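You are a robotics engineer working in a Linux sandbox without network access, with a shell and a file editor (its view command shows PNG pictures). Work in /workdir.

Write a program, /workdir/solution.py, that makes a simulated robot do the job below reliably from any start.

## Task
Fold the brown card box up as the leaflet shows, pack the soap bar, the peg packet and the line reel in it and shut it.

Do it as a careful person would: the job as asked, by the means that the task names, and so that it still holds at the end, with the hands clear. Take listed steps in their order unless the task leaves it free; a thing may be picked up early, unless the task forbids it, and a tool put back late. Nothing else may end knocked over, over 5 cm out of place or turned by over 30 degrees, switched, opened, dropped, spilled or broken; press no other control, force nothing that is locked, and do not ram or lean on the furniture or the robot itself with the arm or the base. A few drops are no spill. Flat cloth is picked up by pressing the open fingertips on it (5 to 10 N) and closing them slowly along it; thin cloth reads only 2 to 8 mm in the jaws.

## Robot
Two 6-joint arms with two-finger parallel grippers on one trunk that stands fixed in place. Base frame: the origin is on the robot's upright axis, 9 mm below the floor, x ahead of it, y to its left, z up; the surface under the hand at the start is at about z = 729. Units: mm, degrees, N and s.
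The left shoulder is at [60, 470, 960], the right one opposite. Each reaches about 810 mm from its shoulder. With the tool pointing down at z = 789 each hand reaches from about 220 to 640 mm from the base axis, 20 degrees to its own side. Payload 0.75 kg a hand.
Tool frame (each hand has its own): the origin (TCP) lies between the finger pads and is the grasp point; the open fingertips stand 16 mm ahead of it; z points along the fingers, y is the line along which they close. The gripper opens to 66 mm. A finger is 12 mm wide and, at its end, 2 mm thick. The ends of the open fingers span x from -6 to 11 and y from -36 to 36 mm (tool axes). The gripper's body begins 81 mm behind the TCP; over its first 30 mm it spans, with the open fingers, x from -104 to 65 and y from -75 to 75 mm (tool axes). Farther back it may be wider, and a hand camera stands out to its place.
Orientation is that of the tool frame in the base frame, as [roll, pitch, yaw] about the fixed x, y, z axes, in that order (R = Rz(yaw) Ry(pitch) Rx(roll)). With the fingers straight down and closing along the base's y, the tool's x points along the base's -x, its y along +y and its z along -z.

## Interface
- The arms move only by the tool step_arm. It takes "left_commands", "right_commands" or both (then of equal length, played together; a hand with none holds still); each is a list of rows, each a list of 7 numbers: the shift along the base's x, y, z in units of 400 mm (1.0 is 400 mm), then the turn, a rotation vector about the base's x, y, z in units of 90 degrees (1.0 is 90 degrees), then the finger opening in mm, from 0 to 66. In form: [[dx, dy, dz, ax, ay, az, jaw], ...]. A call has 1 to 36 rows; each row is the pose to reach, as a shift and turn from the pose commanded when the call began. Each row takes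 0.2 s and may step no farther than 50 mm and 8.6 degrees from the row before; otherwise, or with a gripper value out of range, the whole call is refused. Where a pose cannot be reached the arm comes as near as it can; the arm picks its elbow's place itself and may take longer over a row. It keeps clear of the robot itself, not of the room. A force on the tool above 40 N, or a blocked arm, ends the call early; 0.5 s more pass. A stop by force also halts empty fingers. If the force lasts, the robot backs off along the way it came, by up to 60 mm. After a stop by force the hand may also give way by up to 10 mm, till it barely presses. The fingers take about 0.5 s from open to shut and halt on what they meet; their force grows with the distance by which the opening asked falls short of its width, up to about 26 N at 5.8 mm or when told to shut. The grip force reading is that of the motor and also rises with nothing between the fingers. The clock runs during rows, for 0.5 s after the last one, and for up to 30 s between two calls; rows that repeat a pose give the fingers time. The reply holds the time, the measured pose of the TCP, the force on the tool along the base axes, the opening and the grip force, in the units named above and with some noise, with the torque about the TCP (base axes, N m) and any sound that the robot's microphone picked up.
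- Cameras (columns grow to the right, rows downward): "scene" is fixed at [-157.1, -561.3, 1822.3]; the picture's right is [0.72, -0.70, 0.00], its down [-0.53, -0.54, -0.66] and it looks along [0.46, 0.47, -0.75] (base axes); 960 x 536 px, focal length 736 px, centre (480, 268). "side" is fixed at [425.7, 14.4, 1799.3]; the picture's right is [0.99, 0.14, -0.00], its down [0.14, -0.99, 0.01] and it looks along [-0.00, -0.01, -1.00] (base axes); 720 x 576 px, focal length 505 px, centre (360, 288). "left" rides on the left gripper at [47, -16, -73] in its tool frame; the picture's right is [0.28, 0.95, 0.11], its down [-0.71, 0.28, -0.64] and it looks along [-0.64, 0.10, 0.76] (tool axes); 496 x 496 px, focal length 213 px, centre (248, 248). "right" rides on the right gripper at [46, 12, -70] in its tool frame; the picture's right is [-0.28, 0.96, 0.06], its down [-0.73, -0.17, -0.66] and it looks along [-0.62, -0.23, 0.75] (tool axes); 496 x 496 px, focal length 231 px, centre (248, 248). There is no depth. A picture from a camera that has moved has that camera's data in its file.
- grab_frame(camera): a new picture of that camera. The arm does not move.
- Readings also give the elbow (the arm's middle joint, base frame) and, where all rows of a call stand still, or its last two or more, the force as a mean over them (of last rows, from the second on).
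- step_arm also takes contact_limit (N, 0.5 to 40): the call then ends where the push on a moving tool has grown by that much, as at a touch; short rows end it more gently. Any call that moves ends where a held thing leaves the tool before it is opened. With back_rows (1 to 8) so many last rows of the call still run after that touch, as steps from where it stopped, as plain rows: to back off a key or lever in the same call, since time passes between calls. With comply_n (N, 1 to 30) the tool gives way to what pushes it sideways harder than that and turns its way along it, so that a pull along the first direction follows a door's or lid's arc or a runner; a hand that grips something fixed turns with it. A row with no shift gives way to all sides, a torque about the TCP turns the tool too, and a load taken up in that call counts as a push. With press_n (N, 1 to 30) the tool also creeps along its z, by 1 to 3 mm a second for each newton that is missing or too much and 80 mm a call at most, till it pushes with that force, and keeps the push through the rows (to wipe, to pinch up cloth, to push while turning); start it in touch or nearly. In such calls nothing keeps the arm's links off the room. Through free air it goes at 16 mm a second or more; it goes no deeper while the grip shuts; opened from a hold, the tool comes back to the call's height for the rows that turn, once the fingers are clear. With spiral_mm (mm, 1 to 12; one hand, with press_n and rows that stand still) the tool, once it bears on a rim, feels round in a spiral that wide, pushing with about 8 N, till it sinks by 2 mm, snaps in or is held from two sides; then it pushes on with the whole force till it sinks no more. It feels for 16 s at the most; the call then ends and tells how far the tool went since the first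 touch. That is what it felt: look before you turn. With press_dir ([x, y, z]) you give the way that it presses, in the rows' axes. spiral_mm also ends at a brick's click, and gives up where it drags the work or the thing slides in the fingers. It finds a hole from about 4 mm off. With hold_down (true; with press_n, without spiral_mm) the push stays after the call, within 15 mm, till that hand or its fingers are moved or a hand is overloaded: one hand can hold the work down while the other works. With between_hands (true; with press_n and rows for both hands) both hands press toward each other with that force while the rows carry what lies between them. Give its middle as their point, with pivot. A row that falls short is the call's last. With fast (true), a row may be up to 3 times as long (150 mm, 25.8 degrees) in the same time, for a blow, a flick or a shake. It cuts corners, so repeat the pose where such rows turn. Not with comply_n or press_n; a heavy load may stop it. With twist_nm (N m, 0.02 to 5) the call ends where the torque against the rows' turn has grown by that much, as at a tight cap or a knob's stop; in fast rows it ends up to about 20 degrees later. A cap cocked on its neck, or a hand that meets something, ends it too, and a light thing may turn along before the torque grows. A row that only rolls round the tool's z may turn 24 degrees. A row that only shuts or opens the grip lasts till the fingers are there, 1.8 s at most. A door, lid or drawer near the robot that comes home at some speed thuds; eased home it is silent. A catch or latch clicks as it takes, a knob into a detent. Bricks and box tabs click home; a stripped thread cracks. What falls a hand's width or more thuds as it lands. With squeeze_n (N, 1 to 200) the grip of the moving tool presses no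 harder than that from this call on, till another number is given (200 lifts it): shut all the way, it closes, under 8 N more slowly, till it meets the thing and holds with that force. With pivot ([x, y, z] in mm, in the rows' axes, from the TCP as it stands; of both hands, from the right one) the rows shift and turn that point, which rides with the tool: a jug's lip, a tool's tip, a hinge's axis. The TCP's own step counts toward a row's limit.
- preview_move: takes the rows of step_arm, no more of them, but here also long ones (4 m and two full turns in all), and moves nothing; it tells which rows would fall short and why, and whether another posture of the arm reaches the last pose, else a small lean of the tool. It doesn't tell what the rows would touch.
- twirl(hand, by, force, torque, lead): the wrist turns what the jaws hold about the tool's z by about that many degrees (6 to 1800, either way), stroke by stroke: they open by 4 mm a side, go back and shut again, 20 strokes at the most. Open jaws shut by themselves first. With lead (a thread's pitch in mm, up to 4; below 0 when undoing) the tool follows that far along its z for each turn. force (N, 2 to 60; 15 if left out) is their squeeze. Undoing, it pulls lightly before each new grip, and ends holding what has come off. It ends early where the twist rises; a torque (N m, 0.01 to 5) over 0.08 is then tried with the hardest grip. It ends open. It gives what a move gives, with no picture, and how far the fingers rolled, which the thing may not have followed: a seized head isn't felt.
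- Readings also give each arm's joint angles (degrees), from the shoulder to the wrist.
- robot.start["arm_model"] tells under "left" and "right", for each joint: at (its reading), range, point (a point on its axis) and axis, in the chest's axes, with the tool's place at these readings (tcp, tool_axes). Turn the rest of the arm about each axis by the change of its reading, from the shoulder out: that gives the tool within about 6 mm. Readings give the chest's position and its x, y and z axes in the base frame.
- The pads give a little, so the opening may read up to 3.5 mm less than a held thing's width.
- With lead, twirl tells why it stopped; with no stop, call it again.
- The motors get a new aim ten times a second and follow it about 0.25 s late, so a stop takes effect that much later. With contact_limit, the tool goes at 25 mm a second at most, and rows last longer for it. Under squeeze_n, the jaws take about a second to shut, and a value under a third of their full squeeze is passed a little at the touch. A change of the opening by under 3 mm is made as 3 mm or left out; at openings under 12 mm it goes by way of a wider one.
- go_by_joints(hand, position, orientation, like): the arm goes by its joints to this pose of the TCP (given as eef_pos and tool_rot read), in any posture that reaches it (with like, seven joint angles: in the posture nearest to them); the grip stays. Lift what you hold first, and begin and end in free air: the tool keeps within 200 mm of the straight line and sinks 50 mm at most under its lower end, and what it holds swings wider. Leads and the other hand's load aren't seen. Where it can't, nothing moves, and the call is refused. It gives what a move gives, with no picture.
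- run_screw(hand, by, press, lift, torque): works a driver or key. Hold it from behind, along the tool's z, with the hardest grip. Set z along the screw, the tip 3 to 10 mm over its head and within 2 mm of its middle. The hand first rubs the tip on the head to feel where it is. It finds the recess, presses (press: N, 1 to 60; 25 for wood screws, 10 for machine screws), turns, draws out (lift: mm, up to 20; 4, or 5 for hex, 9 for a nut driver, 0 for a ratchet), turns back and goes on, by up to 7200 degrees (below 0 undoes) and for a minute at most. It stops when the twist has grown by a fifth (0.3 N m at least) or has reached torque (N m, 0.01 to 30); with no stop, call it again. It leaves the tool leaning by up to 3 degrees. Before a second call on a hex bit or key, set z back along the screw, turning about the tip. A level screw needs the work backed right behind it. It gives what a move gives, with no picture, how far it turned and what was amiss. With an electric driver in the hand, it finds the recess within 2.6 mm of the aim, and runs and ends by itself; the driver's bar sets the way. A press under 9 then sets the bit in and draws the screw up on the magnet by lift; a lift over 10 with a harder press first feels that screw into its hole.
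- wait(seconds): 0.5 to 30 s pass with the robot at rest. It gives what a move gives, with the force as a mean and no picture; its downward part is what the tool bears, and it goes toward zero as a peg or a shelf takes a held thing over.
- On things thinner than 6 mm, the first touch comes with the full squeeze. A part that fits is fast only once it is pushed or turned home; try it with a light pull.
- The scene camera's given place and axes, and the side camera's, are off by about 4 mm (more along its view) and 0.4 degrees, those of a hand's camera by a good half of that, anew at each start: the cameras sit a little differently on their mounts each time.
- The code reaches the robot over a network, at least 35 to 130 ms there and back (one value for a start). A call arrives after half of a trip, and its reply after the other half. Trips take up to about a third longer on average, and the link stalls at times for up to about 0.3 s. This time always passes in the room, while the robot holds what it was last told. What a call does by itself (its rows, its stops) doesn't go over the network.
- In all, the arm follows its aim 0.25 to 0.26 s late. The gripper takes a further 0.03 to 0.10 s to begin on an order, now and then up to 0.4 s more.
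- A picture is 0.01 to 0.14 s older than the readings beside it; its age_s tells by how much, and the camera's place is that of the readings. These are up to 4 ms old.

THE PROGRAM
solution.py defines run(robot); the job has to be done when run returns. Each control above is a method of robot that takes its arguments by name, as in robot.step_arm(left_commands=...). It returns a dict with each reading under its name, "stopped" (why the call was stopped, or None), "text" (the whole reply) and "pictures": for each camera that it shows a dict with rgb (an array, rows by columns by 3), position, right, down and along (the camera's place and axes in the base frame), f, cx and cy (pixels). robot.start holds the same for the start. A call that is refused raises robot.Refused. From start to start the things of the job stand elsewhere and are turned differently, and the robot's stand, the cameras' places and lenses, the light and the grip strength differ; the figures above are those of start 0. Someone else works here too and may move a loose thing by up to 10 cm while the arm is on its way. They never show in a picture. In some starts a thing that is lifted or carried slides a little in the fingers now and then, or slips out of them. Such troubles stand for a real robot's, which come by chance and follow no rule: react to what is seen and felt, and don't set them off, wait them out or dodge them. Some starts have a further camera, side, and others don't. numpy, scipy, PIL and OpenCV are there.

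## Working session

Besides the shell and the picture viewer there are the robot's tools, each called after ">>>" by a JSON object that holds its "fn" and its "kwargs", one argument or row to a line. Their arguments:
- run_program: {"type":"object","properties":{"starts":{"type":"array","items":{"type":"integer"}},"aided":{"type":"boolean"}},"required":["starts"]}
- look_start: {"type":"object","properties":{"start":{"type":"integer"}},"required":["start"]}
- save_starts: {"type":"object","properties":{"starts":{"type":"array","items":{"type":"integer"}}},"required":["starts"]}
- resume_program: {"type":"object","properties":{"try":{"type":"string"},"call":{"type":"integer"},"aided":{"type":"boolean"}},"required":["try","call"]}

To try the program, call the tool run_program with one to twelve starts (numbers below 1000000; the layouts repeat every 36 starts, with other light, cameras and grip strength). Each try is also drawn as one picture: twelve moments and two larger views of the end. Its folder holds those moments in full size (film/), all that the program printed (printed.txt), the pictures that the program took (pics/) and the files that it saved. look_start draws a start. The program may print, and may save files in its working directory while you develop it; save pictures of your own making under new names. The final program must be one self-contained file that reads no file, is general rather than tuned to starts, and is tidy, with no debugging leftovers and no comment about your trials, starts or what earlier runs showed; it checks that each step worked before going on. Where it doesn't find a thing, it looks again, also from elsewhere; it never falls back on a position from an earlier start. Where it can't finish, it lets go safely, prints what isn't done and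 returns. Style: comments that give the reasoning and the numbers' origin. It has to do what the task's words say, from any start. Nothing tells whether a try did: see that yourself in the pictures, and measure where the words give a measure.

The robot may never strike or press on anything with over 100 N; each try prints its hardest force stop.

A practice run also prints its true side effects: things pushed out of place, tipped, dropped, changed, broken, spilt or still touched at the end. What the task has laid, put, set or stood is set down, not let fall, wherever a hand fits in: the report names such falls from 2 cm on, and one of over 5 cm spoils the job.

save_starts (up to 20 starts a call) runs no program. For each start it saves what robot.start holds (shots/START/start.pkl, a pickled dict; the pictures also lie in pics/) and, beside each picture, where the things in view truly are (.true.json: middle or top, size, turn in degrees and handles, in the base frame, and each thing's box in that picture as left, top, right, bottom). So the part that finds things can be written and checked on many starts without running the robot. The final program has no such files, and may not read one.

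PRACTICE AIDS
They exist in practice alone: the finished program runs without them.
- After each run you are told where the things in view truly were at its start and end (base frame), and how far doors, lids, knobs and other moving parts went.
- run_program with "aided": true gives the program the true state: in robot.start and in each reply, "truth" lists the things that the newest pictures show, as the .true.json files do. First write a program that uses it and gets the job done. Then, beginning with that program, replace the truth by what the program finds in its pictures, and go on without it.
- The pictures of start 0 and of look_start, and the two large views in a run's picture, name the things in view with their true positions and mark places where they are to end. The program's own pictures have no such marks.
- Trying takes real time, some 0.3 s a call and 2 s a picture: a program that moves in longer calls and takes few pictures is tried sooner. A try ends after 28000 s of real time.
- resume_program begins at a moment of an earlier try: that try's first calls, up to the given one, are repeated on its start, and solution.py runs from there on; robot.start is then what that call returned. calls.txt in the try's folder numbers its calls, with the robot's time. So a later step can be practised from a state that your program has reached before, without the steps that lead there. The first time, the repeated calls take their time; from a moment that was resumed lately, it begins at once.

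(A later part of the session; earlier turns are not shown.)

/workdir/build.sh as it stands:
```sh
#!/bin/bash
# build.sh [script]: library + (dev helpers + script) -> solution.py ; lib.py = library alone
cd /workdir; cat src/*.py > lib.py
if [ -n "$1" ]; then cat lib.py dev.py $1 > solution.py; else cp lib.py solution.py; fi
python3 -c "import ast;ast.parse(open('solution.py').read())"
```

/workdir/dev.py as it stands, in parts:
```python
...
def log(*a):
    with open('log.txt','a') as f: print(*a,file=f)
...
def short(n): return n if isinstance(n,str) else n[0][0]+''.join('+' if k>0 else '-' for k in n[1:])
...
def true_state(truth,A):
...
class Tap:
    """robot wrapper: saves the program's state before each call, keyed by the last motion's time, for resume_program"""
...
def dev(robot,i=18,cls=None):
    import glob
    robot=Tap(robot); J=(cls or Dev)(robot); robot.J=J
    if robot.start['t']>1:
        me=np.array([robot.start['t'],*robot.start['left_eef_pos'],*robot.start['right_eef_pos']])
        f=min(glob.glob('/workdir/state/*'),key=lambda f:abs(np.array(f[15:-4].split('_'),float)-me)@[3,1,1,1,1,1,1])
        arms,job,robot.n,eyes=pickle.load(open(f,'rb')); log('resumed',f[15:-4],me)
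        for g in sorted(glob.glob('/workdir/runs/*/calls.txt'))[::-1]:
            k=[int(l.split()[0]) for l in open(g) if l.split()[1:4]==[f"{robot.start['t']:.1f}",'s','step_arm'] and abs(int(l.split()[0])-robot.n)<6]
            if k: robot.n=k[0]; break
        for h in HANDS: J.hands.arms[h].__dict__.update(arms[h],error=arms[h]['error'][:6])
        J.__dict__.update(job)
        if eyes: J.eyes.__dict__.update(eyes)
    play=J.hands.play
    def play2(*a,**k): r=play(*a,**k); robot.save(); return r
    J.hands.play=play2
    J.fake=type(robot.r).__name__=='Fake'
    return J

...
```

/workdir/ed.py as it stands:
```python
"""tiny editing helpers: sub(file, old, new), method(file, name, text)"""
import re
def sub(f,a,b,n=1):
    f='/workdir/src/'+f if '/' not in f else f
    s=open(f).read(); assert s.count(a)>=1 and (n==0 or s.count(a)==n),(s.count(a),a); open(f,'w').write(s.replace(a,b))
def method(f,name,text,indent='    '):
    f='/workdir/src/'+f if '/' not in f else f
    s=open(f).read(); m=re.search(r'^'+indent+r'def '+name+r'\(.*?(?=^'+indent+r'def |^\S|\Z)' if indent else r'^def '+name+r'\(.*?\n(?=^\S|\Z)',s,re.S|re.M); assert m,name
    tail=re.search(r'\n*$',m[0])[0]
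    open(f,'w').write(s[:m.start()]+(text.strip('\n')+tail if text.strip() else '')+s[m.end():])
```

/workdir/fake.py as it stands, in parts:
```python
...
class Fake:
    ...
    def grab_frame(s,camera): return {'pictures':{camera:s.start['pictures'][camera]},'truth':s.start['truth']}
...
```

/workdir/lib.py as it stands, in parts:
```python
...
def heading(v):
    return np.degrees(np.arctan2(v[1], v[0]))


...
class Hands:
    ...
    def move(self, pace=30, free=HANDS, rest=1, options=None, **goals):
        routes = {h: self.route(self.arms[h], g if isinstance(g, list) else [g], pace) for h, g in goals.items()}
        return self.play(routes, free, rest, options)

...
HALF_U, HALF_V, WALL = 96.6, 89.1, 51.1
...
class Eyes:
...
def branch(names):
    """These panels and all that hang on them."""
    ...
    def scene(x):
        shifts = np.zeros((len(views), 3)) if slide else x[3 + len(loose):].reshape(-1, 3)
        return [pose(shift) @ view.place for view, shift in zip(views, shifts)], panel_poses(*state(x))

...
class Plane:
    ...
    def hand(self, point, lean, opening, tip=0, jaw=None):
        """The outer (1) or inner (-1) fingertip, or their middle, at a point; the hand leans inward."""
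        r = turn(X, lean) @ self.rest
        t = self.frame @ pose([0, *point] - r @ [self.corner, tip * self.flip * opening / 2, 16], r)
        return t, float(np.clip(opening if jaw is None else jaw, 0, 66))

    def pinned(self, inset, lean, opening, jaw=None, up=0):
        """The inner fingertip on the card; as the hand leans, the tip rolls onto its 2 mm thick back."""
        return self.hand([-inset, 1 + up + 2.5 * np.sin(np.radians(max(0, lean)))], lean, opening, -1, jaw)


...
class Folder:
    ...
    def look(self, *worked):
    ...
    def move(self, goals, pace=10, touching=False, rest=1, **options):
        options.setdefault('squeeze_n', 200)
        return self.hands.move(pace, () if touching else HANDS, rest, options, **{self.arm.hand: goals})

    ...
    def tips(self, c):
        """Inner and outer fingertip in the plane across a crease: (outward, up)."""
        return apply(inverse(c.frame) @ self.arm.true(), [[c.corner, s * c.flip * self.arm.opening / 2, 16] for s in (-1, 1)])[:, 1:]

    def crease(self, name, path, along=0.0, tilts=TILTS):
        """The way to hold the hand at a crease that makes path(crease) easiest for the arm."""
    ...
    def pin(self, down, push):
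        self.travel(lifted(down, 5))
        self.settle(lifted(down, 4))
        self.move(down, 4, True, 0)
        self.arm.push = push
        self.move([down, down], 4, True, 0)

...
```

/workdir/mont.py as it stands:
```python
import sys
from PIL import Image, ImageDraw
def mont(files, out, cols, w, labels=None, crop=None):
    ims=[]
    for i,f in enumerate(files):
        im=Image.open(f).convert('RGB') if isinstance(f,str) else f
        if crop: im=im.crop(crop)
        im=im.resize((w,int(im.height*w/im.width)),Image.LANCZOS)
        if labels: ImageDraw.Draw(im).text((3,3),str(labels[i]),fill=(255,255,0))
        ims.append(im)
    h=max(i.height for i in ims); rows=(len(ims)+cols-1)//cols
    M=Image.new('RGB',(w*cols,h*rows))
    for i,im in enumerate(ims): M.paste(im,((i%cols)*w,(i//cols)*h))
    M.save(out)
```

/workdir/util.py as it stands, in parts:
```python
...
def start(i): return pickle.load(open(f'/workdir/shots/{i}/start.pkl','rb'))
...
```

```bash
cd /workdir && cat > lg.sh <<'EOF'
# lg.sh RUN START [pattern] [width]
sed -e 's/np.float[0-9]*//g; s/array//g; s/  */ /g; s/\[ /[/g; s/ \]/]/g; s/ sup 0\././; s/ [0-9.]*s$//; s/\/[0-9]* / /' runs/$1_start$2/log.txt | grep -E "${3:-.}" | cut -c1-${4:-150}
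EOF
sh lg.sh 098 35 '^[0-9F]|MOVE|bes|spot'; echo; sh lg.sh 098 30 '^[0-9F]|MOVE|bes|spot'; grep -n "def peel" -A45 x/old_job_097.py | sed -n 1,42p | grep -E "push|pin\(|squeeze|lean|flat"
```

```text
 # spot [390 230 12] 0
48 t99 pose [365.4 210.1] 11.8 | err 0.9.70
56 t108 pose [382.6 224.6] 12.8 | err 0.9.71
72 t132 s- [393.3 227.] 12.7 s-=0 | err 1.0.71
88 t161 s- [400.4 228.2] 12.6 s-=2 | err 0.9.71
 MOVE 185.2 stopped in row 1 (left hand): the held thing left the tool; the commanded pose i [] 9 (([303., 191., 781.]), ([-0.3, -0.1, -0.9]), [31.3, 
104 t190 s- [417. 230.8] 13.7 s-=26 | err 1.2.71
120 t219 s- [434.7 233.5] 14.4 s-=40 | err 1.1.72
135 t243 s- [448. 237.] 15.4 s-=61 | err 1.6 s--3.71
149 t269 s- [452.7 236.2] 15.3 e-+=-1 e--=-1 s-=77 | err 1.1 e-+-3 s-+35.70 0.9s BAD
 MOVE 282.7 stopped in row 17 (left hand): the held thing left the tool; the commanded pose [] 17 (([411., 227., 719.]), ([-0.6, -0.1, -0.8]), [25.3, 
164 t298 s- [459.3 239.2] 15.5 e-+=-5 e--=-5 s-=82 | err 0.8 s--3.72
 MOVE 321.0 stopped in row 1 (left hand): the held thing left the tool; the commanded pose i [] 9 (([382., 218., 729.]), ([-0.1, -0. , -1.]), [24.8, 5
180 t327 s- [469.7 240.6] 15.0 e-+=-20 e--=-20 s-=89 | err 1.1.72
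 # spot [390 230 12] 0
186 t340 pose [392.1 229.6] 11.8 | err 0.8.71
203 t370 s+ [385.7 228.] 12.6 s+=11 | err 1.2 s+-3.71
217 t398 s+ [373.4 226.3] 13.0 s+=32 | err 1.0.67
233 t428 s+ [371. 229.4] 12.8 s+=59 | err 1.1.69
247 t451 s+ [365.6 229.4] 12.5 e++=-0 s+=76 e+-=-0 | err 0.8 e+--3.68
 MOVE 465.9 stopped in row 17 (left hand): the held thing left the tool; the commanded pose [] 17 (([397., 222., 720.]), ([0.6, 0.2, -0.8]), [52.8, 40
262 t481 s+ [352.3 228.4] 11.3 e++=-0 s+=81 e+-=-0 | err 1.0.73
277 t510 s+ [331.4 226.1] 10.7 e++=-0 s+=81 e+-=-0 | err 1.2.73
292 t539 s+ [307.1 225.1] 7.9 e++=0 s+=82 e+-=0 | err 1.1.71
307 t568 s+ [280.1 222.5] 7.2 e++=0 s+=82 e+-=0 | err 1.2.72
 # spot [400 320 0] 0
313 t582 pose [400.6 318.3] 0.3 | err 1.1.74
323 t608 e++ [405. 310.4] 4.6 e++=83 | err 2.0.79
334 t641 e-+ [403.6 310.9] 4.0 e-+=86 s-=90 | err 1.6.76
344 t670 e+- [408.3 317.6] -1.3 e+-=82 | err 1.1.71
355 t704 e-- [412.9 320.3] 0.0 e--=86 | err 1.0.74
 # spot [380 310 0] 0
361 t718 pose [378.3 309.8] 0.1 | err 0.6.73
 # spot [380 310 0] 0
368 t734 pose [379.5 309.7] -0.1 | err 1.0.71
 MOVE 754.3 stopped in row 9 (left hand): the held thing left the tool; the commanded pose i [] 9 (([375., 182., 728.]), ([-0. , -0.7, -0.7]), [26.9, 
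 MOVE 761.4 stopped in row 1 (left hand): the held thing left the tool; the commanded pose i [] 8 (([393., 141., 792.]), ([0.1, -0.4, -0.9]), [26.6, 3
384 t766 top [380.7 318.8] -0.5 inner=11 top=2 | err 0.9 inner-11 top+9.66 0.5s BAD
 MOVE 791.0 stopped in row 1 (left hand): the held thing left the tool; the commanded pose i [] 9 (([392., 151., 789.]), ([-0.1, -0.4, -0.9]), [23.8, 
401 t796 top [381.8 330.5] -0.8 inner=27 top=3 | err 1.3 inner-14 top+12.63 0.5s BAD
417 t822 top [379.7 332.8] -1.0 inner=49 top=6 | err 0.6 inner-20 top+17.69 0.5s BAD
432 t851 top [377.3 341.] -1.3 inner=69 top=6 | err 1.5 inner-19 top+17.71 0.5s BAD
447 t879 front [377.3 356.2] -1.2 inner=61 front=0 | err 0.8 inner+8.64
463 t906 front [376.5 369.8] -1.7 inner=61 front=0 | err 1.0 inner+8.63
478 t933 front [376.7 384.1] -2.1 inner=61 front=0 | err 0.8 inner+8.64
493 t960 front [377.5 400.4] -2.5 inner=61 front=0 | err 0.8 inner+8.64
509 t988 front [377.3 415.7] -2.8 inner=61 front=0 | err 1.0 inner+8.64
525 t1016 front [377.3 431.8] -3.0 inner=61 front=0 | err 0.9 inner+7.64
 # beside [330. 56.] 10 497
532 t1036 pose [329.3 56.4] 9.6 inner=61 | err 0.8 inner+3 top-4.72
539 t1045 front [329.5 55.6] 9.6 top=4 front=0 | err 0.8 inner+3 top-3.70
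 MOVE 1106.5 stopped in row 11 (right hand): the arm was blocked (hand on the other arm); the [] 11 (([307., 6., 892.]), ([0.1, 0. , -1.]), [59.7, 41.
578 t1106 pose [329.6 55.8] 9.6 inner=54 top=3 front=-0 | err 1.6 e-++3 inner+42 top+82 front+89 s--3.65 0.2s BAD

 # spot [380 260 12] 0
48 t100 pose [368.7 257.1] 8.4 | err 0.4.74
56 t109 pose [376.5 258.2] 9.7 | err 0.6.74
72 t139 s- [388.6 259.7] 10.2 s-=31 | err 0.7.76
87 t168 s- [386.9 261.1] 9.9 s-=60 | err 0.5.76
100 t189 s- [387.5 261.2] 9.8 e-+=-1 e--=-1 s-=77 | err 0.8.76
 MOVE 203.3 stopped in row 17 (left hand): the held thing left the tool; the commanded pose [] 17 (([351., 254., 732.]), ([-0.6, -0.1, -0.8]), [26.0, 
115 t218 s- [391.1 263.5] 9.9 e-+=-11 e--=-11 s-=82 | err 0.2 e-++3 s--4.75
 MOVE 231.9 stopped in row 17 (left hand): the held thing left the tool; the commanded pose [] 17 (([356., 256., 732.]), ([-0.6, -0.1, -0.8]), [25.8, 
130 t247 s- [393.6 262.9] 10.1 e-+=-13 e--=-13 s-=87 | err 0.7.76
 # spot [380 260 12] 0
137 t263 pose [379.2 258.4] 11.6 | err 0.6.75
 MOVE 287.9 stopped in row 9 (left hand): the held thing left the tool; the commanded pose i [] 9 (([455., 265., 737.]), ([0.7, 0.1, -0.7]), [40.6, 36
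 MOVE 295.1 stopped in row 1 (left hand): the held thing left the tool; the commanded pose i [] 10 (([497., 268., 789.]), ([0.4, 0.1, -0.9]), [40.6, 3
155 t300 s+ [373.8 257.6] 11.3 s+=22 | err 0.9.72
171 t330 s+ [360.1 256.2] 10.3 s+=47 | err 0.9 s+-3.72
186 t354 s+ [352.6 257.5] 10.1 e++=-1 s+=78 e+-=-1 | err 0.9.75
201 t382 s+ [342.3 258.2] 9.3 e++=-10 s+=86 e+-=-10 | err 0.3.76
216 t412 s+ [331.1 256.8] 8.4 e++=-18 s+=90 e+-=-18 | err 0.2.74
 # spot [390 280 15] 7.8
222 t424 pose [391.3 280.] 15.2 | err 0.7.77
233 t455 e++ [394.1 277.] 16.8 e++=85 | err 0.7.81
244 t487 e-+ [393.7 274.3] 15.5 e-+=84 | err 0.9.81
256 t527 e+- [394.7 289.3] 8.2 e+-=80 | err 0.8.77
262 t540 pose [389.5 281.1] 14.6 | err 0.6.76
273 t570 e-- [388.4 284.5] 16.4 e--=85 | err 0.4.76
 # spot [380 310 12] 0.7
279 t583 pose [379.4 309.] 11.7 | err 0.9.76
 # spot [380 310 12] 0.7
285 t594 pose [382.5 309.3] 12.3 | err 0.6.76
301 t627 top [379.8 321.2] 11.8 inner=19 top=2 | err 0.7 inner-19 top+17.75 0.5s BAD
316 t655 top [376.4 335.] 11.0 inner=42 top=1 | err 0.7 inner-22 top+19.76 0.5s BAD
331 t679 top [373.9 335.5] 11.4 inner=57 top=3 | err 1.0 inner-13 top+11.76 0.5s BAD
346 t708 top [371.4 341.] 11.1 inner=70 top=4 | err 0.7 inner-13 top+12.76 0.5s BAD
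362 t736 front [368.7 356.1] 11.2 inner=62 front=0 | err 1.0 inner+4.74
376 t762 front [365.8 369.] 11.4 inner=62 front=0 | err 0.7 inner+3.76
392 t791 front [363.2 379.4] 11.9 front=0 | err 0.8.76
408 t818 front [361.1 391.5] 11.9 front=0 | err 1.0 top-3.76
424 t846 front [357.4 405.8] 11.5 front=0 | err 1.0 top-3.77
440 t875 front [349.8 418.7] 12.1 top=2 front=0 | err 0.7 inner+3 top-3.77
 # beside [330. 56.] 10 537
447 t894 pose [328.5 59.] 9.4 top=2 | err 0.3 top-3.77
454 t904 front [328.7 58.5] 9.5 top=2 front=1 | err 0.8.75
 MOVE 964.6 stopped in row 11 (right hand): the arm was blocked (hand on the other arm); the [] 11 (([303., 15., 903.]), ([-0. , 0.1, -1.]), [57.5, 40
493 t965 pose [328.6 58.8] 9.3 inner=55 top=1 front=-0 | err 1.3 inner+41 top+85 front+90.73 0.2s BAD
169-        flat = begin < 3
171-            c = self.crease(name, lambda c: [c.hand([-inset, 1], lean, inset + edge[0] - 8, -1) for lean in np.linspace(0, top, 7)], along, (0,) if flat else TILTS)
175-        self.pin(c.hand([-inset, 1], -1.5, opening, -1))
176-        lean = -2
178-        if flat:
181-            lean = np.degrees((self.tips(c)[1, 1] - card) / span)
182-            self.note(round(lean, 1))
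184-            self.move([c.hand([-inset, 1], lean, span + 1, -1)], 20, True, 0)
185-        self.move([c.hand([-inset, 1], lean, span, -1, self.arm.jaw)] + [c.hand([-inset, 1], lean, span, -1, span - 9)] * 2, 20, True, 0, squeeze_n=8)
193-            lean = heading(line) - heading([span, high])
194-            goals.append(c.pinned(inset, lean, span - 1)[0])
195-        self.move([(g, span - 9) for g in goals], 20, True, 0, squeeze_n=9)
198-        self.unpin(c, inset, lean)
```

```bash
cd /workdir && sed -n '/def pin/,/def lift/p' x/old_job_097.py | grep -v '^$' | head -12; for s in 1 12 22 28 30 35; do echo == $s; sh lg.sh 097 $s | grep -A4 -m1 "crease s-" ; sh lg.sh 097 $s | grep -A4 -m2 "crease s+" | grep -v crease; done 2>/dev/null | cut -c1-100; for s in 28 30 35; do echo == 98 $s; sh lg.sh 098 $s | grep -A4 -m1 "crease s-" ; sh lg.sh 098 $s | grep -A4 -m1 "crease s+"; done | cut -c1-100
```

```text
    def pin(self, down, force=16):
        self.travel(lifted(down, 5))
        self.settle(lifted(down, 4))
        self.move(down, 4, True, 0)
        self.arm.push = -force * Z
        self.move([down, down], 4, True, 0)
    def unpin(self, c, inset, lean, opening=66):
        self.arm.push = 0 * Z
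        self.move([c.hand([-inset, 6], lean, self.arm.opening, -1, self.arm.jaw)] + [c.hand([-inset, 6], lean, opening, -1)] * 2
                  + [c.hand([-inset, 25], lean / 2, opening, -1)], 15, squeeze_n=8)
    def peel(self, name, width, along=0.0, hold=5):
        """Lift a flap by its edge."""
== 1
 # crease s- 7.7 (0, -1)
 # -2.7
 in -6.4,2.2 out 49.7,-0.4 (-0.4) F [-8.6 1.1 23.9] o 56.2 g 8.5 
 in -6.6,3.4 out 27.4,41.9 (56.9) F [-17. 4.2 28.7] o 51.4 g 8.3 s-=56 e--=0 e-+=0 
88 t157 s- [425.4 335.1] 3.2 s-=30 | err 1.1 s--3.71
 # -2.8
 in -7.0,1.8 out 50.6,-0.6 (-0.7) F [12.5 -1.3 15.4] o 57.7 g 8.7 
 in -9.1,2.3 out 36.1,17.8 (26.2) F [7.6 -0.2 14.8] o 47.7 g 0.1 s+=0 e+-=0 e++=1 
167 t307 s+ [401. 333.6] -0.5 s+=0 | err 0.2.73
 # -2.5
 in -5.9,1.8 out 51.0,-0.3 (-0.4) F [11. -2.1 15.5] o 57.0 g 8.5 
 in -7.3,2.3 out 39.1,18.7 (25.6) F [9.3 -2.1 12.5] o 49.2 g 0.0 s+=4 e+-=0 e++=1 
183 t334 s+ [393.1 334.1] -0.8 s+=4 | err 0.0.73
== 12
 # crease s- 11.7 (0, -1)
 # -4.5
 in -9.7,1.6 out 50.1,-3.3 (-3.8) F [-3.9 -1. 23.9] o 60.0 g 7.3 
 in -10.1,2.9 out 25.5,42.8 (59.3) F [-11.4 5.3 29.3] o 53.5 g 5.9 s-=62 e--=0 e-+=0 
72 t141 s- [416.8 334.2] -1.6 s-=33 | err 0.3.79
 # -2.4
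 in -6.9,2.1 out 50.4,-0.0 (-0.0) F [13.4 -3.2 14.1] o 57.4 g 5.3 
 in -9.3,2.6 out 38.3,18.7 (26.0) F [9. -2.4 13.1] o 50.2 g 0.1 s+=0 e+-=0 e++=1 
135 t257 s+ [401.4 333.6] -0.4 s+=0 | err 0.6.79
--
 in -11.1,2.1 out 51.1,0.1 (0.1) F [6.4 -2.8 18.3] o 62.2 g 7.0 
 in -9.8,2.7 out 21.2,37.4 (60.4) F [2.9 -0.6 19.5] o 46.6 g 0.1 s+=15 e+-=0 e++=1 
168 t318 s+ [392.5 335.] -0.2 s+=15 | err 0.8.79
== 22
 # crease s- 6.7 (0, -1)
 # -2.9
 in -4.9,2.2 out 50.4,-0.7 (-0.8) F [-6.8 -2.5 26.4] o 55.4 g 8.5 
 in -5.6,3.4 out 28.4,41.7 (55.8) F [-16.1 4.8 30.2] o 51.1 g 7.9 s-=56 e--=0 e-+=0 
72 t136 s- [422.5 327.4] -1.9 s-=30 | err 0.9 s--3.70
 # -2.6
 in -6.1,2.5 out 50.5,0.7 (0.8) F [12.6 -1.7 12.4] o 56.6 g 5.4 
 in -7.8,3.1 out 43.5,21.4 (26.2) F [11.6 -2.9 10.6] o 54.5 g 8.5 s+=24 e+-=0 e++=1 
156 t282 s+ [403.1 334.1] -0.5 s+=9 | err 0.6 s++3.68
 in -9.4,2.2 out 49.8,0.5 (0.5) F [8.7 -3.7 15.] o 59.3 g 8.5 
 in -8.4,4.0 out 24.4,40.8 (59.1) F [9.3 -0.6 17.] o 49.2 g 5.7 s+=58 e+-=0 e++=1 
171 t310 s+ [392.9 334.3] -0.7 s+=30 | err 0.5.66
== 28
 # crease s- 9.9 (0, -1)
 # -2.6
 in -7.3,2.3 out 50.1,-0.3 (-0.4) F [-10.8 3.4 26.7] o 57.4 g 6.9 
 in -7.8,3.6 out 27.0,42.9 (57.8) F [-15.6 4.6 26.] o 52.5 g 7.1 s-=58 e--=0 e-+=0 
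72 t144 s- [417.1 322.7] 1.4 s-=30 | err 1.2.70
 in -10.7,2.3 out 50.5,0.5 (0.6) F [12.5 -4.5 16.6] o 61.2 g 6.7 
 in -7.1,4.1 out 24.0,39.6 (58.8) F [8.2 -0.2 13.7] o 47.2 g 5.4 s+=57 e+-=0 e++=1 
173 t330 s+ [392.4 333.6] 0.0 s+=29 | err 1.2.67
 in -13.2,2.3 out 42.4,0.1 (0.2) F [-0.3 0.1 20.9] o 55.6 g 6.5 
 in -13.6,3.4 out 11.4,29.8 (69.1) F [2. 1.1 19.1] o 36.4 g 0.3 s+=99 e+-=0 e++=1 
189 t359 s+ [380.2 335.2] -1.0 s+=56 | err 0.7.67
== 30
 # crease s- 8.4 (0, -1)
 # -2.5
 in -6.5,1.5 out 50.8,-0.8 (-0.9) F [-7.5 0.6 27.2] o 57.4 g 9.0 
 in -7.3,2.9 out 27.5,42.1 (56.8) F [-14.2 5. 27.1] o 52.4 g 7.1 s-=58 e--=0 e-+=0 
78 t149 s- [417.7 334.4] 5.1 s-=31 | err 0.6.75
 # -2.8
 in -6.7,1.2 out 50.9,-1.0 (-1.1) F [13.2 -2.1 14.] o 57.7 g 6.3 
 in -8.4,1.6 out 44.6,20.5 (24.6) F [14.5 -3.7 10.7] o 56.3 g 7.1 s+=26 e+-=0 e++=1 
142 t272 s+ [398.2 337.4] 1.3 s+=10 | err 0.6.74
 in -10.8,1.0 out 50.2,-0.9 (-1.0) F [5.1 -1.8 16.1] o 61.0 g 6.6 
 in -7.7,2.9 out 23.2,38.0 (58.6) F [8.3 -2.3 15.7] o 46.8 g 5.5 s+=61 e+-=0 e++=1 
156 t304 s+ [388.1 338.2] 1.4 s+=32 | err 0.5.71
== 35
 # crease s- 10.9 (0, -1)
 # -2.9
 in -5.9,1.1 out 50.8,-1.6 (-1.8) F [-5. -0. 23.7] o 56.8 g 9.1 
 in -5.8,2.7 out 28.5,41.2 (55.3) F [-14.4 4.4 29.8] o 51.6 g 6.9 s-=57 e--=0 e-+=0 
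80 t155 s- [419.9 332.1] 4.5 s-=30 | err 0.9 s--3.71
== 98 28
 # crease s- 2.6 (0, -1)
 # -2.7
 in -7.7,1.8 out 50.3,-0.9 (-1.1) F [-6.1 1.1 24.] o 58.1 g 6.3 
 in -8.0,2.8 out 22.6,35.5 (57.5) F [-12.9 4.3 21.7] o 44.8 g 0.0 s-=18 
86 t151 s- [391.6 227.9] 7.9 s-=18 | err 0.4.71
 # crease s+ 6.9 (0, 1)
 # -2.6
 in -8.7,1.6 out 47.5,-1.2 (-1.4) F [13.1 -4. 22.2] o 56.3 g 7.5 
 in -7.7,3.0 out 21.0,33.1 (57.6) F [8.3 -0.4 16.5] o 41.6 g 0.1 s+=15 
181 t326 s+ [380.4 230.4] 12.3 s+=15 | err 0.3 s+-3.67
== 98 30
 # crease s- 4.4 (0, -1)
 # -2.4
 in -7.8,2.5 out 50.6,0.4 (0.5) F [-8. 2.4 21.9] o 58.5 g 8.3 
 in -10.4,3.5 out 25.4,42.8 (59.3) F [-20.1 6.7 31.4] o 53.2 g 9.1 s-=58 
72 t139 s- [388.6 259.7] 10.2 s-=31 | err 0.7.76
 # crease s+ 7.7 (0, 1)
 # -2.7
 in -7.4,1.9 out 50.5,-0.9 (-1.0) F [8.9 -1.6 21.4] o 58.0 g 7.9 
 MOVE 287.9 stopped in row 9 (left hand): the held thing left the tool; the commanded pose i [] 9 ((
 in -8.7,3.6 out 23.0,38.0 (58.9) F [-3. 2.7 5.2] o 46.8 g 0.0 s+=22 
== 98 35
 # crease s- 2.6 (0, -1)
 # -2.8
 in -6.8,0.6 out 47.6,-2.0 (-2.4) F [-4.4 0.7 12.2] o 54.4 g 6.5 
 in -12.4,1.8 out 17.9,32.6 (61.3) F [-11.1 5.3 17.2] o 43.2 g 0.1 s-=0 
72 t132 s- [393.3 227.] 12.7 s-=0 | err 1.0.71
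 # crease s+ 6.8 (0, 1)
 # -2.6
 in -7.7,0.8 out 47.8,-1.8 (-2.1) F [6.7 -0.8 17.2] o 55.6 g 7.4 
 in -10.5,2.8 out 19.0,33.9 (60.7) F [8.5 -0.7 14.] o 42.8 g 0.0 s+=11 
203 t370 s+ [385.7 228.] 12.6 s+=11 | err 1.2 s+-3.71
```

```bash
cd /workdir && ls runs/098_start1/pics | tail -22 | tr '\n' ' '; rm -f v/a.png; python3 -c "
from mont import mont; import glob
f=sorted(glob.glob('runs/098_start1/pics/*left.png'))[-4:-1]+sorted(glob.glob('runs/098_start12/pics/*left.png'))[-4:-2]+sorted(glob.glob('runs/098_start12/pics/*scene.png'))[-1:]
mont(f,'v/a.png',3,496,[a[-14:] for a in f])"
```

```text
109_side.json 109_side.png 122_left.json 122_left.png 126_left.json 126_left.png 127_scene.json 127_scene.png 128_side.json 128_side.png 130_left.json 130_left.png 131_scene.json 131_scene.png 132_side.json 132_side.png 134_left.json 134_left.png 135_scene.json 135_scene.png 136_side.json 136_side.png 
```

View /workdir/v/a.png

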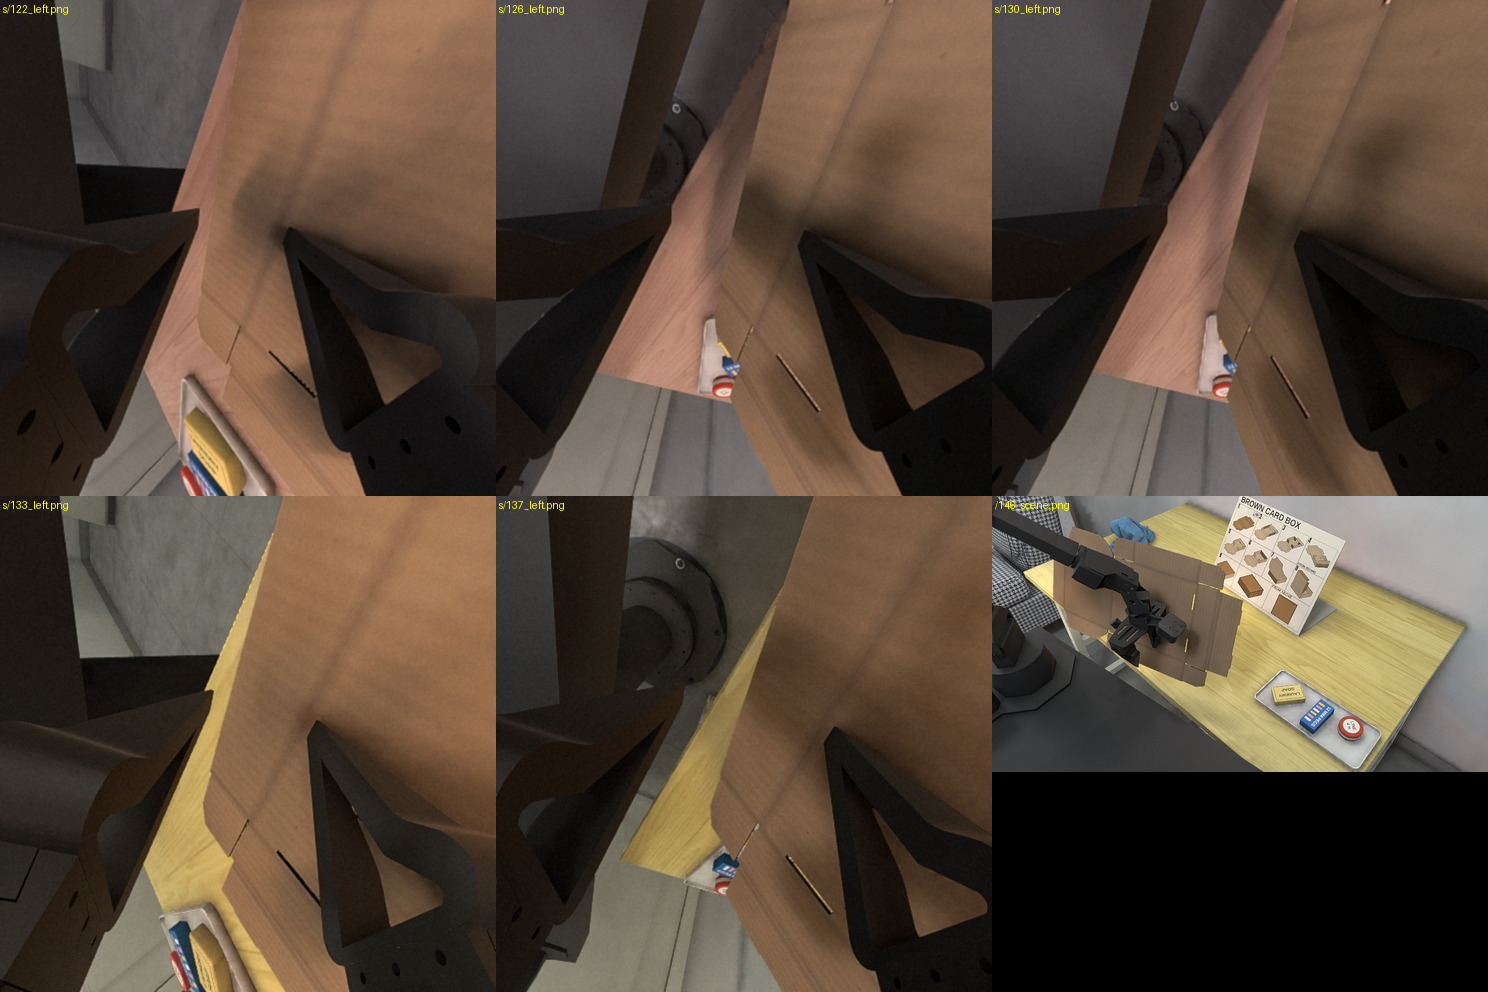

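```bash
cd /workdir
sed -n 62,76p runs/098_start22/calls.txt | cut -c1-80
cat > x/k1.py <<'EOF'
def probe(J,c,name,tag=''):
    a={}; B,_=true_state(J.robot.grab_frame(camera='left')['truth'],a); J.robot.seen=[]
    d=0 if B is None else ((J.off@B)[:3,3]-J.box[:3,3])@c.frame[:3,1]
    t=J.tips(c); A=J.arm
    log(f"  {tag} lean {heading(t[1]-t[0]):.1f} flap {a.get(name,np.nan):.1f} o {A.opening} g {J.hands.reply['left_grasp_force']} in {t[0,0]-d:.1f},{t[0,1]:.1f} out {t[1,0]-d:.1f},{t[1,1]:.1f} d {d:.1f} F {A.force@c.frame[:3,1]:.0f},{A.force[2]:.0f}")
    return a.get(name,0)
def trial(J,name,width,push,inward,s1,s2,leans=(-2,-1,0,2,5,9,13),along=0):
    log('TRIAL',short(name),push,inward,s1,s2)
    inset=min(15,62.5-width); span=inset+width-1.5
    c=J.crease(name,lambda c:[c.hand([-inset,1],l,span-8,-1) for l in (0,20)],along,(0,))
    J.pin(c.hand([-inset,1],-1.5,min(66,span+5.5),-1),-push*Z-inward*c.frame[:3,1]); probe(J,c,name,'pin')
    card=J.tips(c)[0,1]
    J.move([c.hand([-inset,1],-1.5,span,-1)]*2,20,True,0); probe(J,c,name,'near')
    J.move([c.hand([-inset,3],-5,span,-1)],20,True,0); probe(J,c,name,'table')
    lean=np.degrees((J.tips(c)[1,1]-card)/span)
    J.move([c.hand([-inset,1],lean,span,-1,J.arm.jaw)]+[c.hand([-inset,1],lean,span,-1,span-9)]*2,20,True,0,squeeze_n=s1); probe(J,c,name,'shut')
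    for l in leans:
        J.move([c.pinned(inset,l,span,44)],20,True,0,squeeze_n=s2); probe(J,c,name,l)
        if J.arm.opening<48: break
    J.arm.push=0*Z; J.move([c.hand([-inset,25],l,span,-1,44)],8); J.look(name)
def main(robot):
    J=dev(robot); J.look()
    trial(J,('side',-1),WALL,24,3,8,11)
    trial(J,('side',-1),WALL,16,0,8,8)
    trial(J,('side',1),WALL,16,0,8,8)
EOF
./build.sh x/k1.py
```

```text
62 117.0 s grab_frame
63 117.0 s grab_frame
64 117.1 s grab_frame
65 120.3 s step_arm
66 121.5 s step_arm
67 123.0 s step_arm
68 124.2 s step_arm
69 127.4 s step_arm
70 127.4 s grab_frame
71 127.5 s grab_frame
72 127.5 s grab_frame
73 133.3 s step_arm
74 134.3 s step_arm
75 135.3 s step_arm
76 136.4 s step_arm
```

>>> {"fn": "resume_program", "kwargs": {
  "try": "098_start22",
  "call": 69,
  "aided": true
}}

```text
start 22: the program crashed; ended at 127 s after 0 calls; force stops 0; side effects: none; picture: runs/099_start22/film.png
truly, at the start (base frame, mm): brown card box middle [450.0, 240.0, 726.0], turned -12.0 degrees; soap bar middle [258.0, -55.0, 738.0], turned -91.0 degrees; brown card box inside top [450.0, 242.0, 727.0], turned -12.0 degrees; peg packet middle [331.0, -106.0, 740.0], turned -70.0 degrees; line reel middle [402.0, -176.0, 740.0], turned -155.0 degrees; small white tray middle [333.0, -107.0, 730.0], turned -125.0 degrees; brown card box left side middle [330.0, 266.0, 726.0], turned to 0.0 degrees (shut 90.0, open 0.0); brown card box left back ear middle [354.0, 377.0, 726.0], turned to 0.0 degrees (shut 90.0, open 0.0); brown card box left front ear middle [307.0, 153.0, 726.0], turned to -0.0 degrees (shut 90.0, open 0.0); brown card box back wall middle [474.0, 352.0, 726.0], turned to -0.0 degrees (shut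 90.0, open 0.0); brown card box inner wall middle [414.0, 72.0, 726.0], turned to -0.0 degrees (shut 90.0, open 0.0); brown card box front wall middle [426.0, 128.0, 726.0], turned to -0.0 degrees (shut 90.0, open 0.0); brown card box wall top middle [420.0, 100.0, 726.0], turned to -0.0 degrees (shut 90.0, open 0.0); brown card box right side middle [569.0, 215.0, 726.0], turned to 0.0 degrees (shut 90.0, open 0.0); brown card box left lid wing middle [388.0, 486.0, 726.0], turned to 0.0 degrees (shut 90.0, open 0.0); brown card box lid middle [497.0, 460.0, 726.0], turned to 0.0 degrees (shut 90.0, open 0.0)
truly, at the end (base frame, mm): brown card box middle [380.0, 231.0, 726.0], turned 8.0 degrees; soap bar middle [258.0, -55.0, 738.0], turned -91.0 degrees; brown card box inside top [380.0, 233.0, 727.0], turned 8.0 degrees; peg packet middle [331.0, -106.0, 740.0], turned -70.0 degrees; line reel middle [402.0, -176.0, 740.0], turned -155.0 degrees; brown card box back wall middle [365.0, 345.0, 726.0], turned to -0.0 degrees (shut 90.0, open 0.0); brown card box front wall middle [395.0, 117.0, 726.0], turned to 0.0 degrees (shut 90.0, open 0.0); brown card box right side middle [501.0, 247.0, 726.0], turned to 0.0 degrees (shut 90.0, open 0.0); brown card box left side middle [259.0, 214.0, 726.0], turned to 0.0 degrees (shut 90.0, open 0.0); brown card box wall top middle [399.0, 89.0, 726.0], turned to 0.0 degrees (shut 90.0, open 0.0); brown card box right back ear middle [486.0, 360.0, 726.0], turned to 0.0 degrees (shut 90.0, open 0.0); brown card box right front ear middle [516.0, 133.0, 726.0], turned to 0.0 degrees (shut 90.0, open 0.0); brown card box left back ear middle [244.0, 328.0, 726.0], turned to 0.0 degrees (shut 90.0, open 0.0); brown card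 box left front ear middle [275.0, 101.0, 726.0], turned to 0.0 degrees (shut 90.0, open 0.0); brown card box inner wall middle [403.0, 60.0, 726.0], turned to 0.0 degrees (shut 90.0, open 0.0); brown card box lid middle [350.0, 453.0, 726.0], turned to 0.0 degrees (shut 90.0, open 0.0)
truly, parts that move: brown card box left side turns from 90 (shut) to 0 (open) degrees: 0 at the start, 0 to 0 on the way, 0 at the end; brown card box left back ear turns from 90 (shut) to 0 (open) degrees: 0 at the start, 0 to 0 on the way, 0 at the end; brown card box left front ear turns from 90 (shut) to 0 (open) degrees: -0 at the start, -0 to -0 on the way, 0 at the end; brown card box back wall turns from 90 (shut) to 0 (open) degrees: -0 at the start, -0 to -0 on the way, -0 at the end; brown card box inner wall turns from 90 (shut) to 0 (open) degrees: -0 at the start, -0 to -0 on the way, 0 at the end; brown card box front wall turns from 90 (shut) to 0 (open) degrees: -0 at the start, -0 to -0 on the way, 0 at the end; brown card box wall top turns from 90 (shut) to 0 (open) degrees: -0 at the start, -0 to -0 on the way, 0 at the end; brown card box right side turns from 90 (shut) to 0 (open) degrees: 0 at the start, 0 to 0 on the way, 0 at the end
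Traceback (most recent call last):
  File "solution.py", line 1414, in run
    try: main(robot)
         ~~~~^^^^^^^
  File "solution.py", line 1442, in main
    J=dev(robot); J.look()
  File "solution.py", line 1396, in dev
    robot=Tap(robot); J=(cls or Dev)(robot); robot.J=J
                        ~~~~~~~~~~~~^^^^^^^
  File "solution.py", line 803, in __init__
    self.eyes = Eyes(robot, self.hands.arms)
                ~~~~^^^^^^^^^^^^^^^^^^^^^^^^
  File "solution.py", line 621, in __init__
    self.bracket = {h: inverse(arms[h].reading) @ self.first[h].given for h in HANDS}
                                                  ~~~~~~~~~~^^^
KeyError: 'left'
```

```bash
cd /workdir && sh lg.sh 099 22
```

```text
sed: can't read runs/099_start22/log.txt: No such file or directory
```

```bash
cd /workdir && python3 - <<'EOF'
from ed import *
sub('./dev.py',"    robot=Tap(robot); J=(cls or Dev)(robot)","""    robot=Tap(robot)
    if not robot.start.get('pictures'):
        robot.start=dict(robot.start,pictures={})
        for c in ('scene','side','left','right'):
            try: robot.start['pictures'].update(robot.r.grab_frame(camera=c)['pictures'])
            except robot.Refused: pass
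    J=(cls or Dev)(robot)""")
sub('./dev.py',"if k: robot.n=k[0]; break","if k: robot.n=k[0]+len(robot.start['pictures']); break")
EOF
./build.sh x/k1.py
```

```text
(no output)
```

>>> {"fn": "resume_program", "kwargs": {
  "try": "098_start22",
  "call": 69,
  "aided": true
}}

```text
start 22: the program ran to its end; ended at 198 s after 101 calls; force stops 0; side effects: none; picture: runs/100_start22/film.png
truly, at the start (base frame, mm): brown card box middle [450.0, 240.0, 726.0], turned -12.0 degrees; soap bar middle [258.0, -55.0, 738.0], turned -91.0 degrees; brown card box inside top [450.0, 242.0, 727.0], turned -12.0 degrees; peg packet middle [331.0, -106.0, 740.0], turned -70.0 degrees; line reel middle [402.0, -176.0, 740.0], turned -155.0 degrees; small white tray middle [333.0, -107.0, 730.0], turned -125.0 degrees; brown card box left side middle [330.0, 266.0, 726.0], turned to 0.0 degrees (shut 90.0, open 0.0); brown card box left back ear middle [354.0, 377.0, 726.0], turned to 0.0 degrees (shut 90.0, open 0.0); brown card box left front ear middle [307.0, 153.0, 726.0], turned to -0.0 degrees (shut 90.0, open 0.0); brown card box back wall middle [474.0, 352.0, 726.0], turned to -0.0 degrees (shut 90.0, open 0.0); brown card box inner wall middle [414.0, 72.0, 726.0], turned to -0.0 degrees (shut 90.0, open 0.0); brown card box front wall middle [426.0, 128.0, 726.0], turned to -0.0 degrees (shut 90.0, open 0.0); brown card box wall top middle [420.0, 100.0, 726.0], turned to -0.0 degrees (shut 90.0, open 0.0); brown card box right side middle [569.0, 215.0, 726.0], turned to 0.0 degrees (shut 90.0, open 0.0); brown card box left lid wing middle [388.0, 486.0, 726.0], turned to 0.0 degrees (shut 90.0, open 0.0); brown card box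 lid middle [497.0, 460.0, 726.0], turned to 0.0 degrees (shut 90.0, open 0.0)
truly, at the end (base frame, mm): brown card box middle [381.0, 235.0, 726.0], turned 8.0 degrees; soap bar middle [258.0, -55.0, 738.0], turned -91.0 degrees; brown card box inside top [381.0, 236.0, 727.0], turned 8.0 degrees; peg packet middle [331.0, -106.0, 740.0], turned -70.0 degrees; line reel middle [402.0, -176.0, 740.0], turned -155.0 degrees; brown card box right side middle [502.0, 251.0, 726.0], turned to 1.6 degrees (shut 90.0, open 0.0); brown card box right back ear middle [487.0, 364.0, 726.0], turned to 0.0 degrees (shut 90.0, open 0.0); brown card box right front ear middle [517.0, 137.0, 726.0], turned to 0.0 degrees (shut 90.0, open 0.0); brown card box back wall middle [366.0, 348.0, 726.0], turned to 0.0 degrees (shut 90.0, open 0.0); brown card box front wall middle [396.0, 121.0, 726.0], turned to 0.1 degrees (shut 90.0, open 0.0); brown card box wall top middle [400.0, 92.0, 726.0], turned to -0.0 degrees (shut 90.0, open 0.0); brown card box right lid wing middle [462.0, 475.0, 726.0], turned to 0.1 degrees (shut 90.0, open 0.0); card box leaflet middle [781.0, 204.0, 857.0], turned -110.0 degrees; brown card box inner wall middle [404.0, 64.0, 726.0], turned to -0.0 degrees (shut 90.0, open 0.0); brown card box lid middle [352.0, 457.0, 726.0], turned to -0.0 degrees (shut 90.0, open 0.0); brown card box left side middle [260.0, 219.0, 727.0], turned to 2.6 degrees (shut 90.0, open 0.0)
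truly, parts that move: brown card box left side turns from 90 (shut) to 0 (open) degrees: 0 at the start, 0 to 19.1 on the way, 2.6 at the end; brown card box left back ear turns from 90 (shut) to 0 (open) degrees: 0 at the start, 0 to 0 on the way, 0 at the end; brown card box left front ear turns from 90 (shut) to 0 (open) degrees: -0 at the start, -0 to -0 on the way, 0 at the end; brown card box back wall turns from 90 (shut) to 0 (open) degrees: -0 at the start, -0 to -0 on the way, 0 at the end; brown card box inner wall turns from 90 (shut) to 0 (open) degrees: -0 at the start, -0 to -0 on the way, -0 at the end; brown card box front wall turns from 90 (shut) to 0 (open) degrees: -0 at the start, -0 to 0.2 on the way, 0.1 at the end; brown card box wall top turns from 90 (shut) to 0 (open) degrees: -0 at the start, -0 to -0 on the way, -0 at the end; brown card box right side turns from 90 (shut) to 0 (open) degrees: 0 at the start, 0 to 17.8 on the way, 1.6 at the end
```

```bash
cd /workdir && sh lg.sh 100 22
```

```text
resumed 127.4_386.5_234.7_874.8_327.6_-463.1_966.2 [127.4 386.7 234.6 874.4 327.7 -462.8 966.2]
74 t129 pose [383. 230.4] 7.8 | err 0.4.68
TRIAL s- 24 3 8 11
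 # crease s- 0.4 (0, -1)
 pin lean -1.5 flap 0.0 o 65.3 g 0.0 in -11.2,2.2 out 54.1,0.5 d -0.4 F 6,18
 near lean -1.7 flap 0.0 o 61.2 g 0.1 in -10.5,1.9 out 50.7,0.1 d 0.0 F 2,17
 table lean -4.6 flap -0.0 o 61.7 g 1.5 in -10.9,3.8 out 50.6,-1.2 d -0.1 F 2,28
 shut lean -3.1 flap 0.0 o 55.7 g 8.7 in -5.6,2.0 out 50.0,-1.1 d -0.3 F 8,18
 -2 lean -1.9 flap 1.4 o 55.7 g 9.2 in -5.4,1.9 out 50.2,0.0 d -0.3 F 8,16
 -1 lean -1.1 flap 2.3 o 55.7 g 9.5 in -5.5,1.9 out 50.2,0.8 d -0.3 F 7,16
 0 lean -0.3 flap 3.3 o 55.7 g 9.4 in -5.6,2.1 out 50.1,1.8 d -0.2 F 9,17
 2 lean 1.9 flap 5.7 o 55.4 g 8.8 in -5.6,2.0 out 49.8,3.8 d -0.2 F 8,17
 5 lean 4.5 flap 8.6 o 55.4 g 8.4 in -5.7,2.0 out 49.6,6.3 d -0.8 F 9,16
 9 lean 8.5 flap 13.1 o 55.2 g 9.5 in -5.6,2.2 out 49.0,10.4 d -1.0 F 9,16
 13 lean 12.5 flap 17.5 o 55.0 g 10.1 in -5.4,2.2 out 48.3,14.2 d -1.1 F 10,19
106 t154 s- [389.6 232.8] 8.0 s-=1 | err 1.1.68
TRIAL s- 16 0 8 8
 # crease s- 0.1 (0, -1)
 pin lean -1.7 flap 1.3 o 66.0 g 0.0 in -11.6,2.0 out 54.4,0.1 d 0.0 F 1,25
 near lean -1.4 flap 1.7 o 61.7 g 3.0 in -11.5,2.1 out 50.2,0.6 d 0.9 F 6,24
 table lean -4.6 flap 1.4 o 60.7 g 0.1 in -10.2,3.7 out 50.3,-1.2 d 0.7 F -1,20
 shut lean -2.8 flap 1.8 o 55.2 g 9.1 in -5.2,1.8 out 49.9,-0.9 d 0.6 F 9,26
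 -2 lean -1.8 flap 3.0 o 55.2 g 8.8 in -5.2,2.0 out 50.0,0.3 d 0.6 F 7,25
 -1 lean -1.2 flap 3.6 o 55.0 g 8.4 in -5.1,1.9 out 49.9,0.8 d 0.6 F 8,23
 0 lean -0.2 flap 4.7 o 55.0 g 8.7 in -5.2,2.0 out 49.8,1.8 d 0.6 F 9,25
 2 lean 2.0 flap 7.2 o 55.0 g 7.9 in -5.1,1.9 out 49.9,3.8 d 0.5 F 8,26
 5 lean 5.1 flap 10.5 o 54.7 g 7.5 in -4.9,2.1 out 49.6,7.0 d 0.3 F 8,21
 9 lean 8.9 flap 14.8 o 54.5 g 6.9 in -5.2,2.3 out 48.6,10.7 d 0.4 F 9,23
 13 lean 12.9 flap 19.1 o 54.5 g 6.7 in -4.8,2.2 out 48.3,14.3 d 0.3 F 8,20
138 t175 s- [393.8 233.9] 8.3 s-=2 | err 0.8.68
TRIAL s+ 16 0 8 8
 # crease s+ 0.2 (0, 1)
 pin lean -1.4 flap 0.0 o 66.0 g 0.0 in -10.0,2.7 out 56.0,1.1 d -0.1 F 7,25
 near lean -1.5 flap 0.1 o 61.2 g 0.9 in -10.5,2.8 out 50.6,1.2 d 0.7 F 7,16
 table lean -4.2 flap -0.0 o 61.0 g 0.1 in -9.9,4.6 out 50.9,0.1 d 0.6 F -8,19
 shut lean -2.1 flap 0.6 o 56.6 g 6.4 in -5.9,2.7 out 50.7,0.7 d 0.2 F 11,13
 -2 lean -1.6 flap 1.1 o 56.6 g 6.2 in -5.9,2.7 out 50.6,1.1 d 0.2 F 10,14
 -1 lean -1.0 flap 2.0 o 56.6 g 6.5 in -6.0,2.7 out 50.6,1.7 d 0.2 F 11,14
 0 lean 0.6 flap 3.6 o 56.6 g 6.0 in -6.2,2.6 out 50.4,3.1 d 0.2 F 11,13
 2 lean 2.3 flap 5.5 o 56.4 g 6.3 in -6.0,2.9 out 50.4,5.1 d 0.1 F 11,13
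 5 lean 5.3 flap 8.9 o 56.4 g 5.7 in -6.1,2.8 out 50.0,8.0 d 0.2 F 12,14
 9 lean 9.2 flap 13.4 o 56.2 g 4.8 in -6.3,2.9 out 49.2,11.9 d 0.1 F 11,14
 13 lean 13.2 flap 17.8 o 55.7 g 8.7 in -6.3,3.0 out 47.9,15.7 d 0.1 F 12,13
167 t198 s+ [384. 234.3] 7.7 s+=2 | err 0.7.65
```

```bash
cd /workdir && cat > x/probe.py <<'EOF'
def probe(J,c,name,tag=''):
    a={}; B,_=true_state(J.robot.grab_frame(camera=J.arm.hand)['truth'],a); J.robot.seen=[]
    d=0 if B is None else ((J.off@B)[:3,3]-J.box[:3,3])@c.frame[:3,1]
    t=J.tips(c); A=J.arm
    log(f"  {tag} lean {heading(t[1]-t[0]):.1f} flap",*[f'{a.get(n,np.nan):.1f}' for n in branch([name])[:2]],f"o {A.opening} g {J.hands.reply[A.hand+'_grasp_force']} in {t[0,0]-d:.1f},{t[0,1]:.1f} out {t[1,0]-d:.1f},{t[1,1]:.1f} d {d:.1f} F {A.force@c.frame[:3,1]:.0f},{A.force[2]:.0f}")
    return a.get(name,0)
EOF
cat x/probe.py >> dev.py
cat > x/k1.py <<'EOF'
def trial(J,name,width,push,h,sq,step,along=0,top=14):
    rest=J.real.get(name,0)
    log('TRIAL',short(name),'push',push,'h',h,'sq',sq,'step',step,'rest',rest)
    inset=min(15,62.5-width); span=inset+width-1.5
    lean=np.degrees((h-2.9+width*np.radians(rest))/span)
    c=J.crease(name,lambda c:[c.hand([-inset,1],l,span-8,-1) for l in (0,20)],along,(0,))
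    J.pin(c.hand([-inset,1],lean+.3,min(66,span+5.5),-1),-push*Z)
    J.move([c.hand([-inset,1],lean,span,-1)]*2,20,True,0)
    J.move([c.hand([-inset,1],lean,span,-1,span-15)]*3,20,True,0,squeeze_n=sq); probe(J,c,name,'shut')
    J.move([c.pinned(inset,l,span,span-15) for l in np.arange(lean+step,top+rest+step/2,step)],20,True,0,squeeze_n=sq); probe(J,c,name)
    J.arm.push=0*Z; J.move([c.hand([-inset,25],top,span,-1,span-15)],8); J.look(name)
def main(robot):
    J=dev(robot); J.look(); J.note=lambda *a:0
    for s in (-1,1):
        for k in ((16,.6,8,5),(16,1.9,8,1),(16,.6,5,1),(16,1.3,8,1),(16,.6,8,1)): trial(J,('side',s),WALL,*k)
    for k in ((16,.6,8,5),(16,1.3,8,1),(16,.6,8,1)): trial(J,'top',56.5,*k)
EOF
./build.sh x/k1.py
```

```text
(no output)
```

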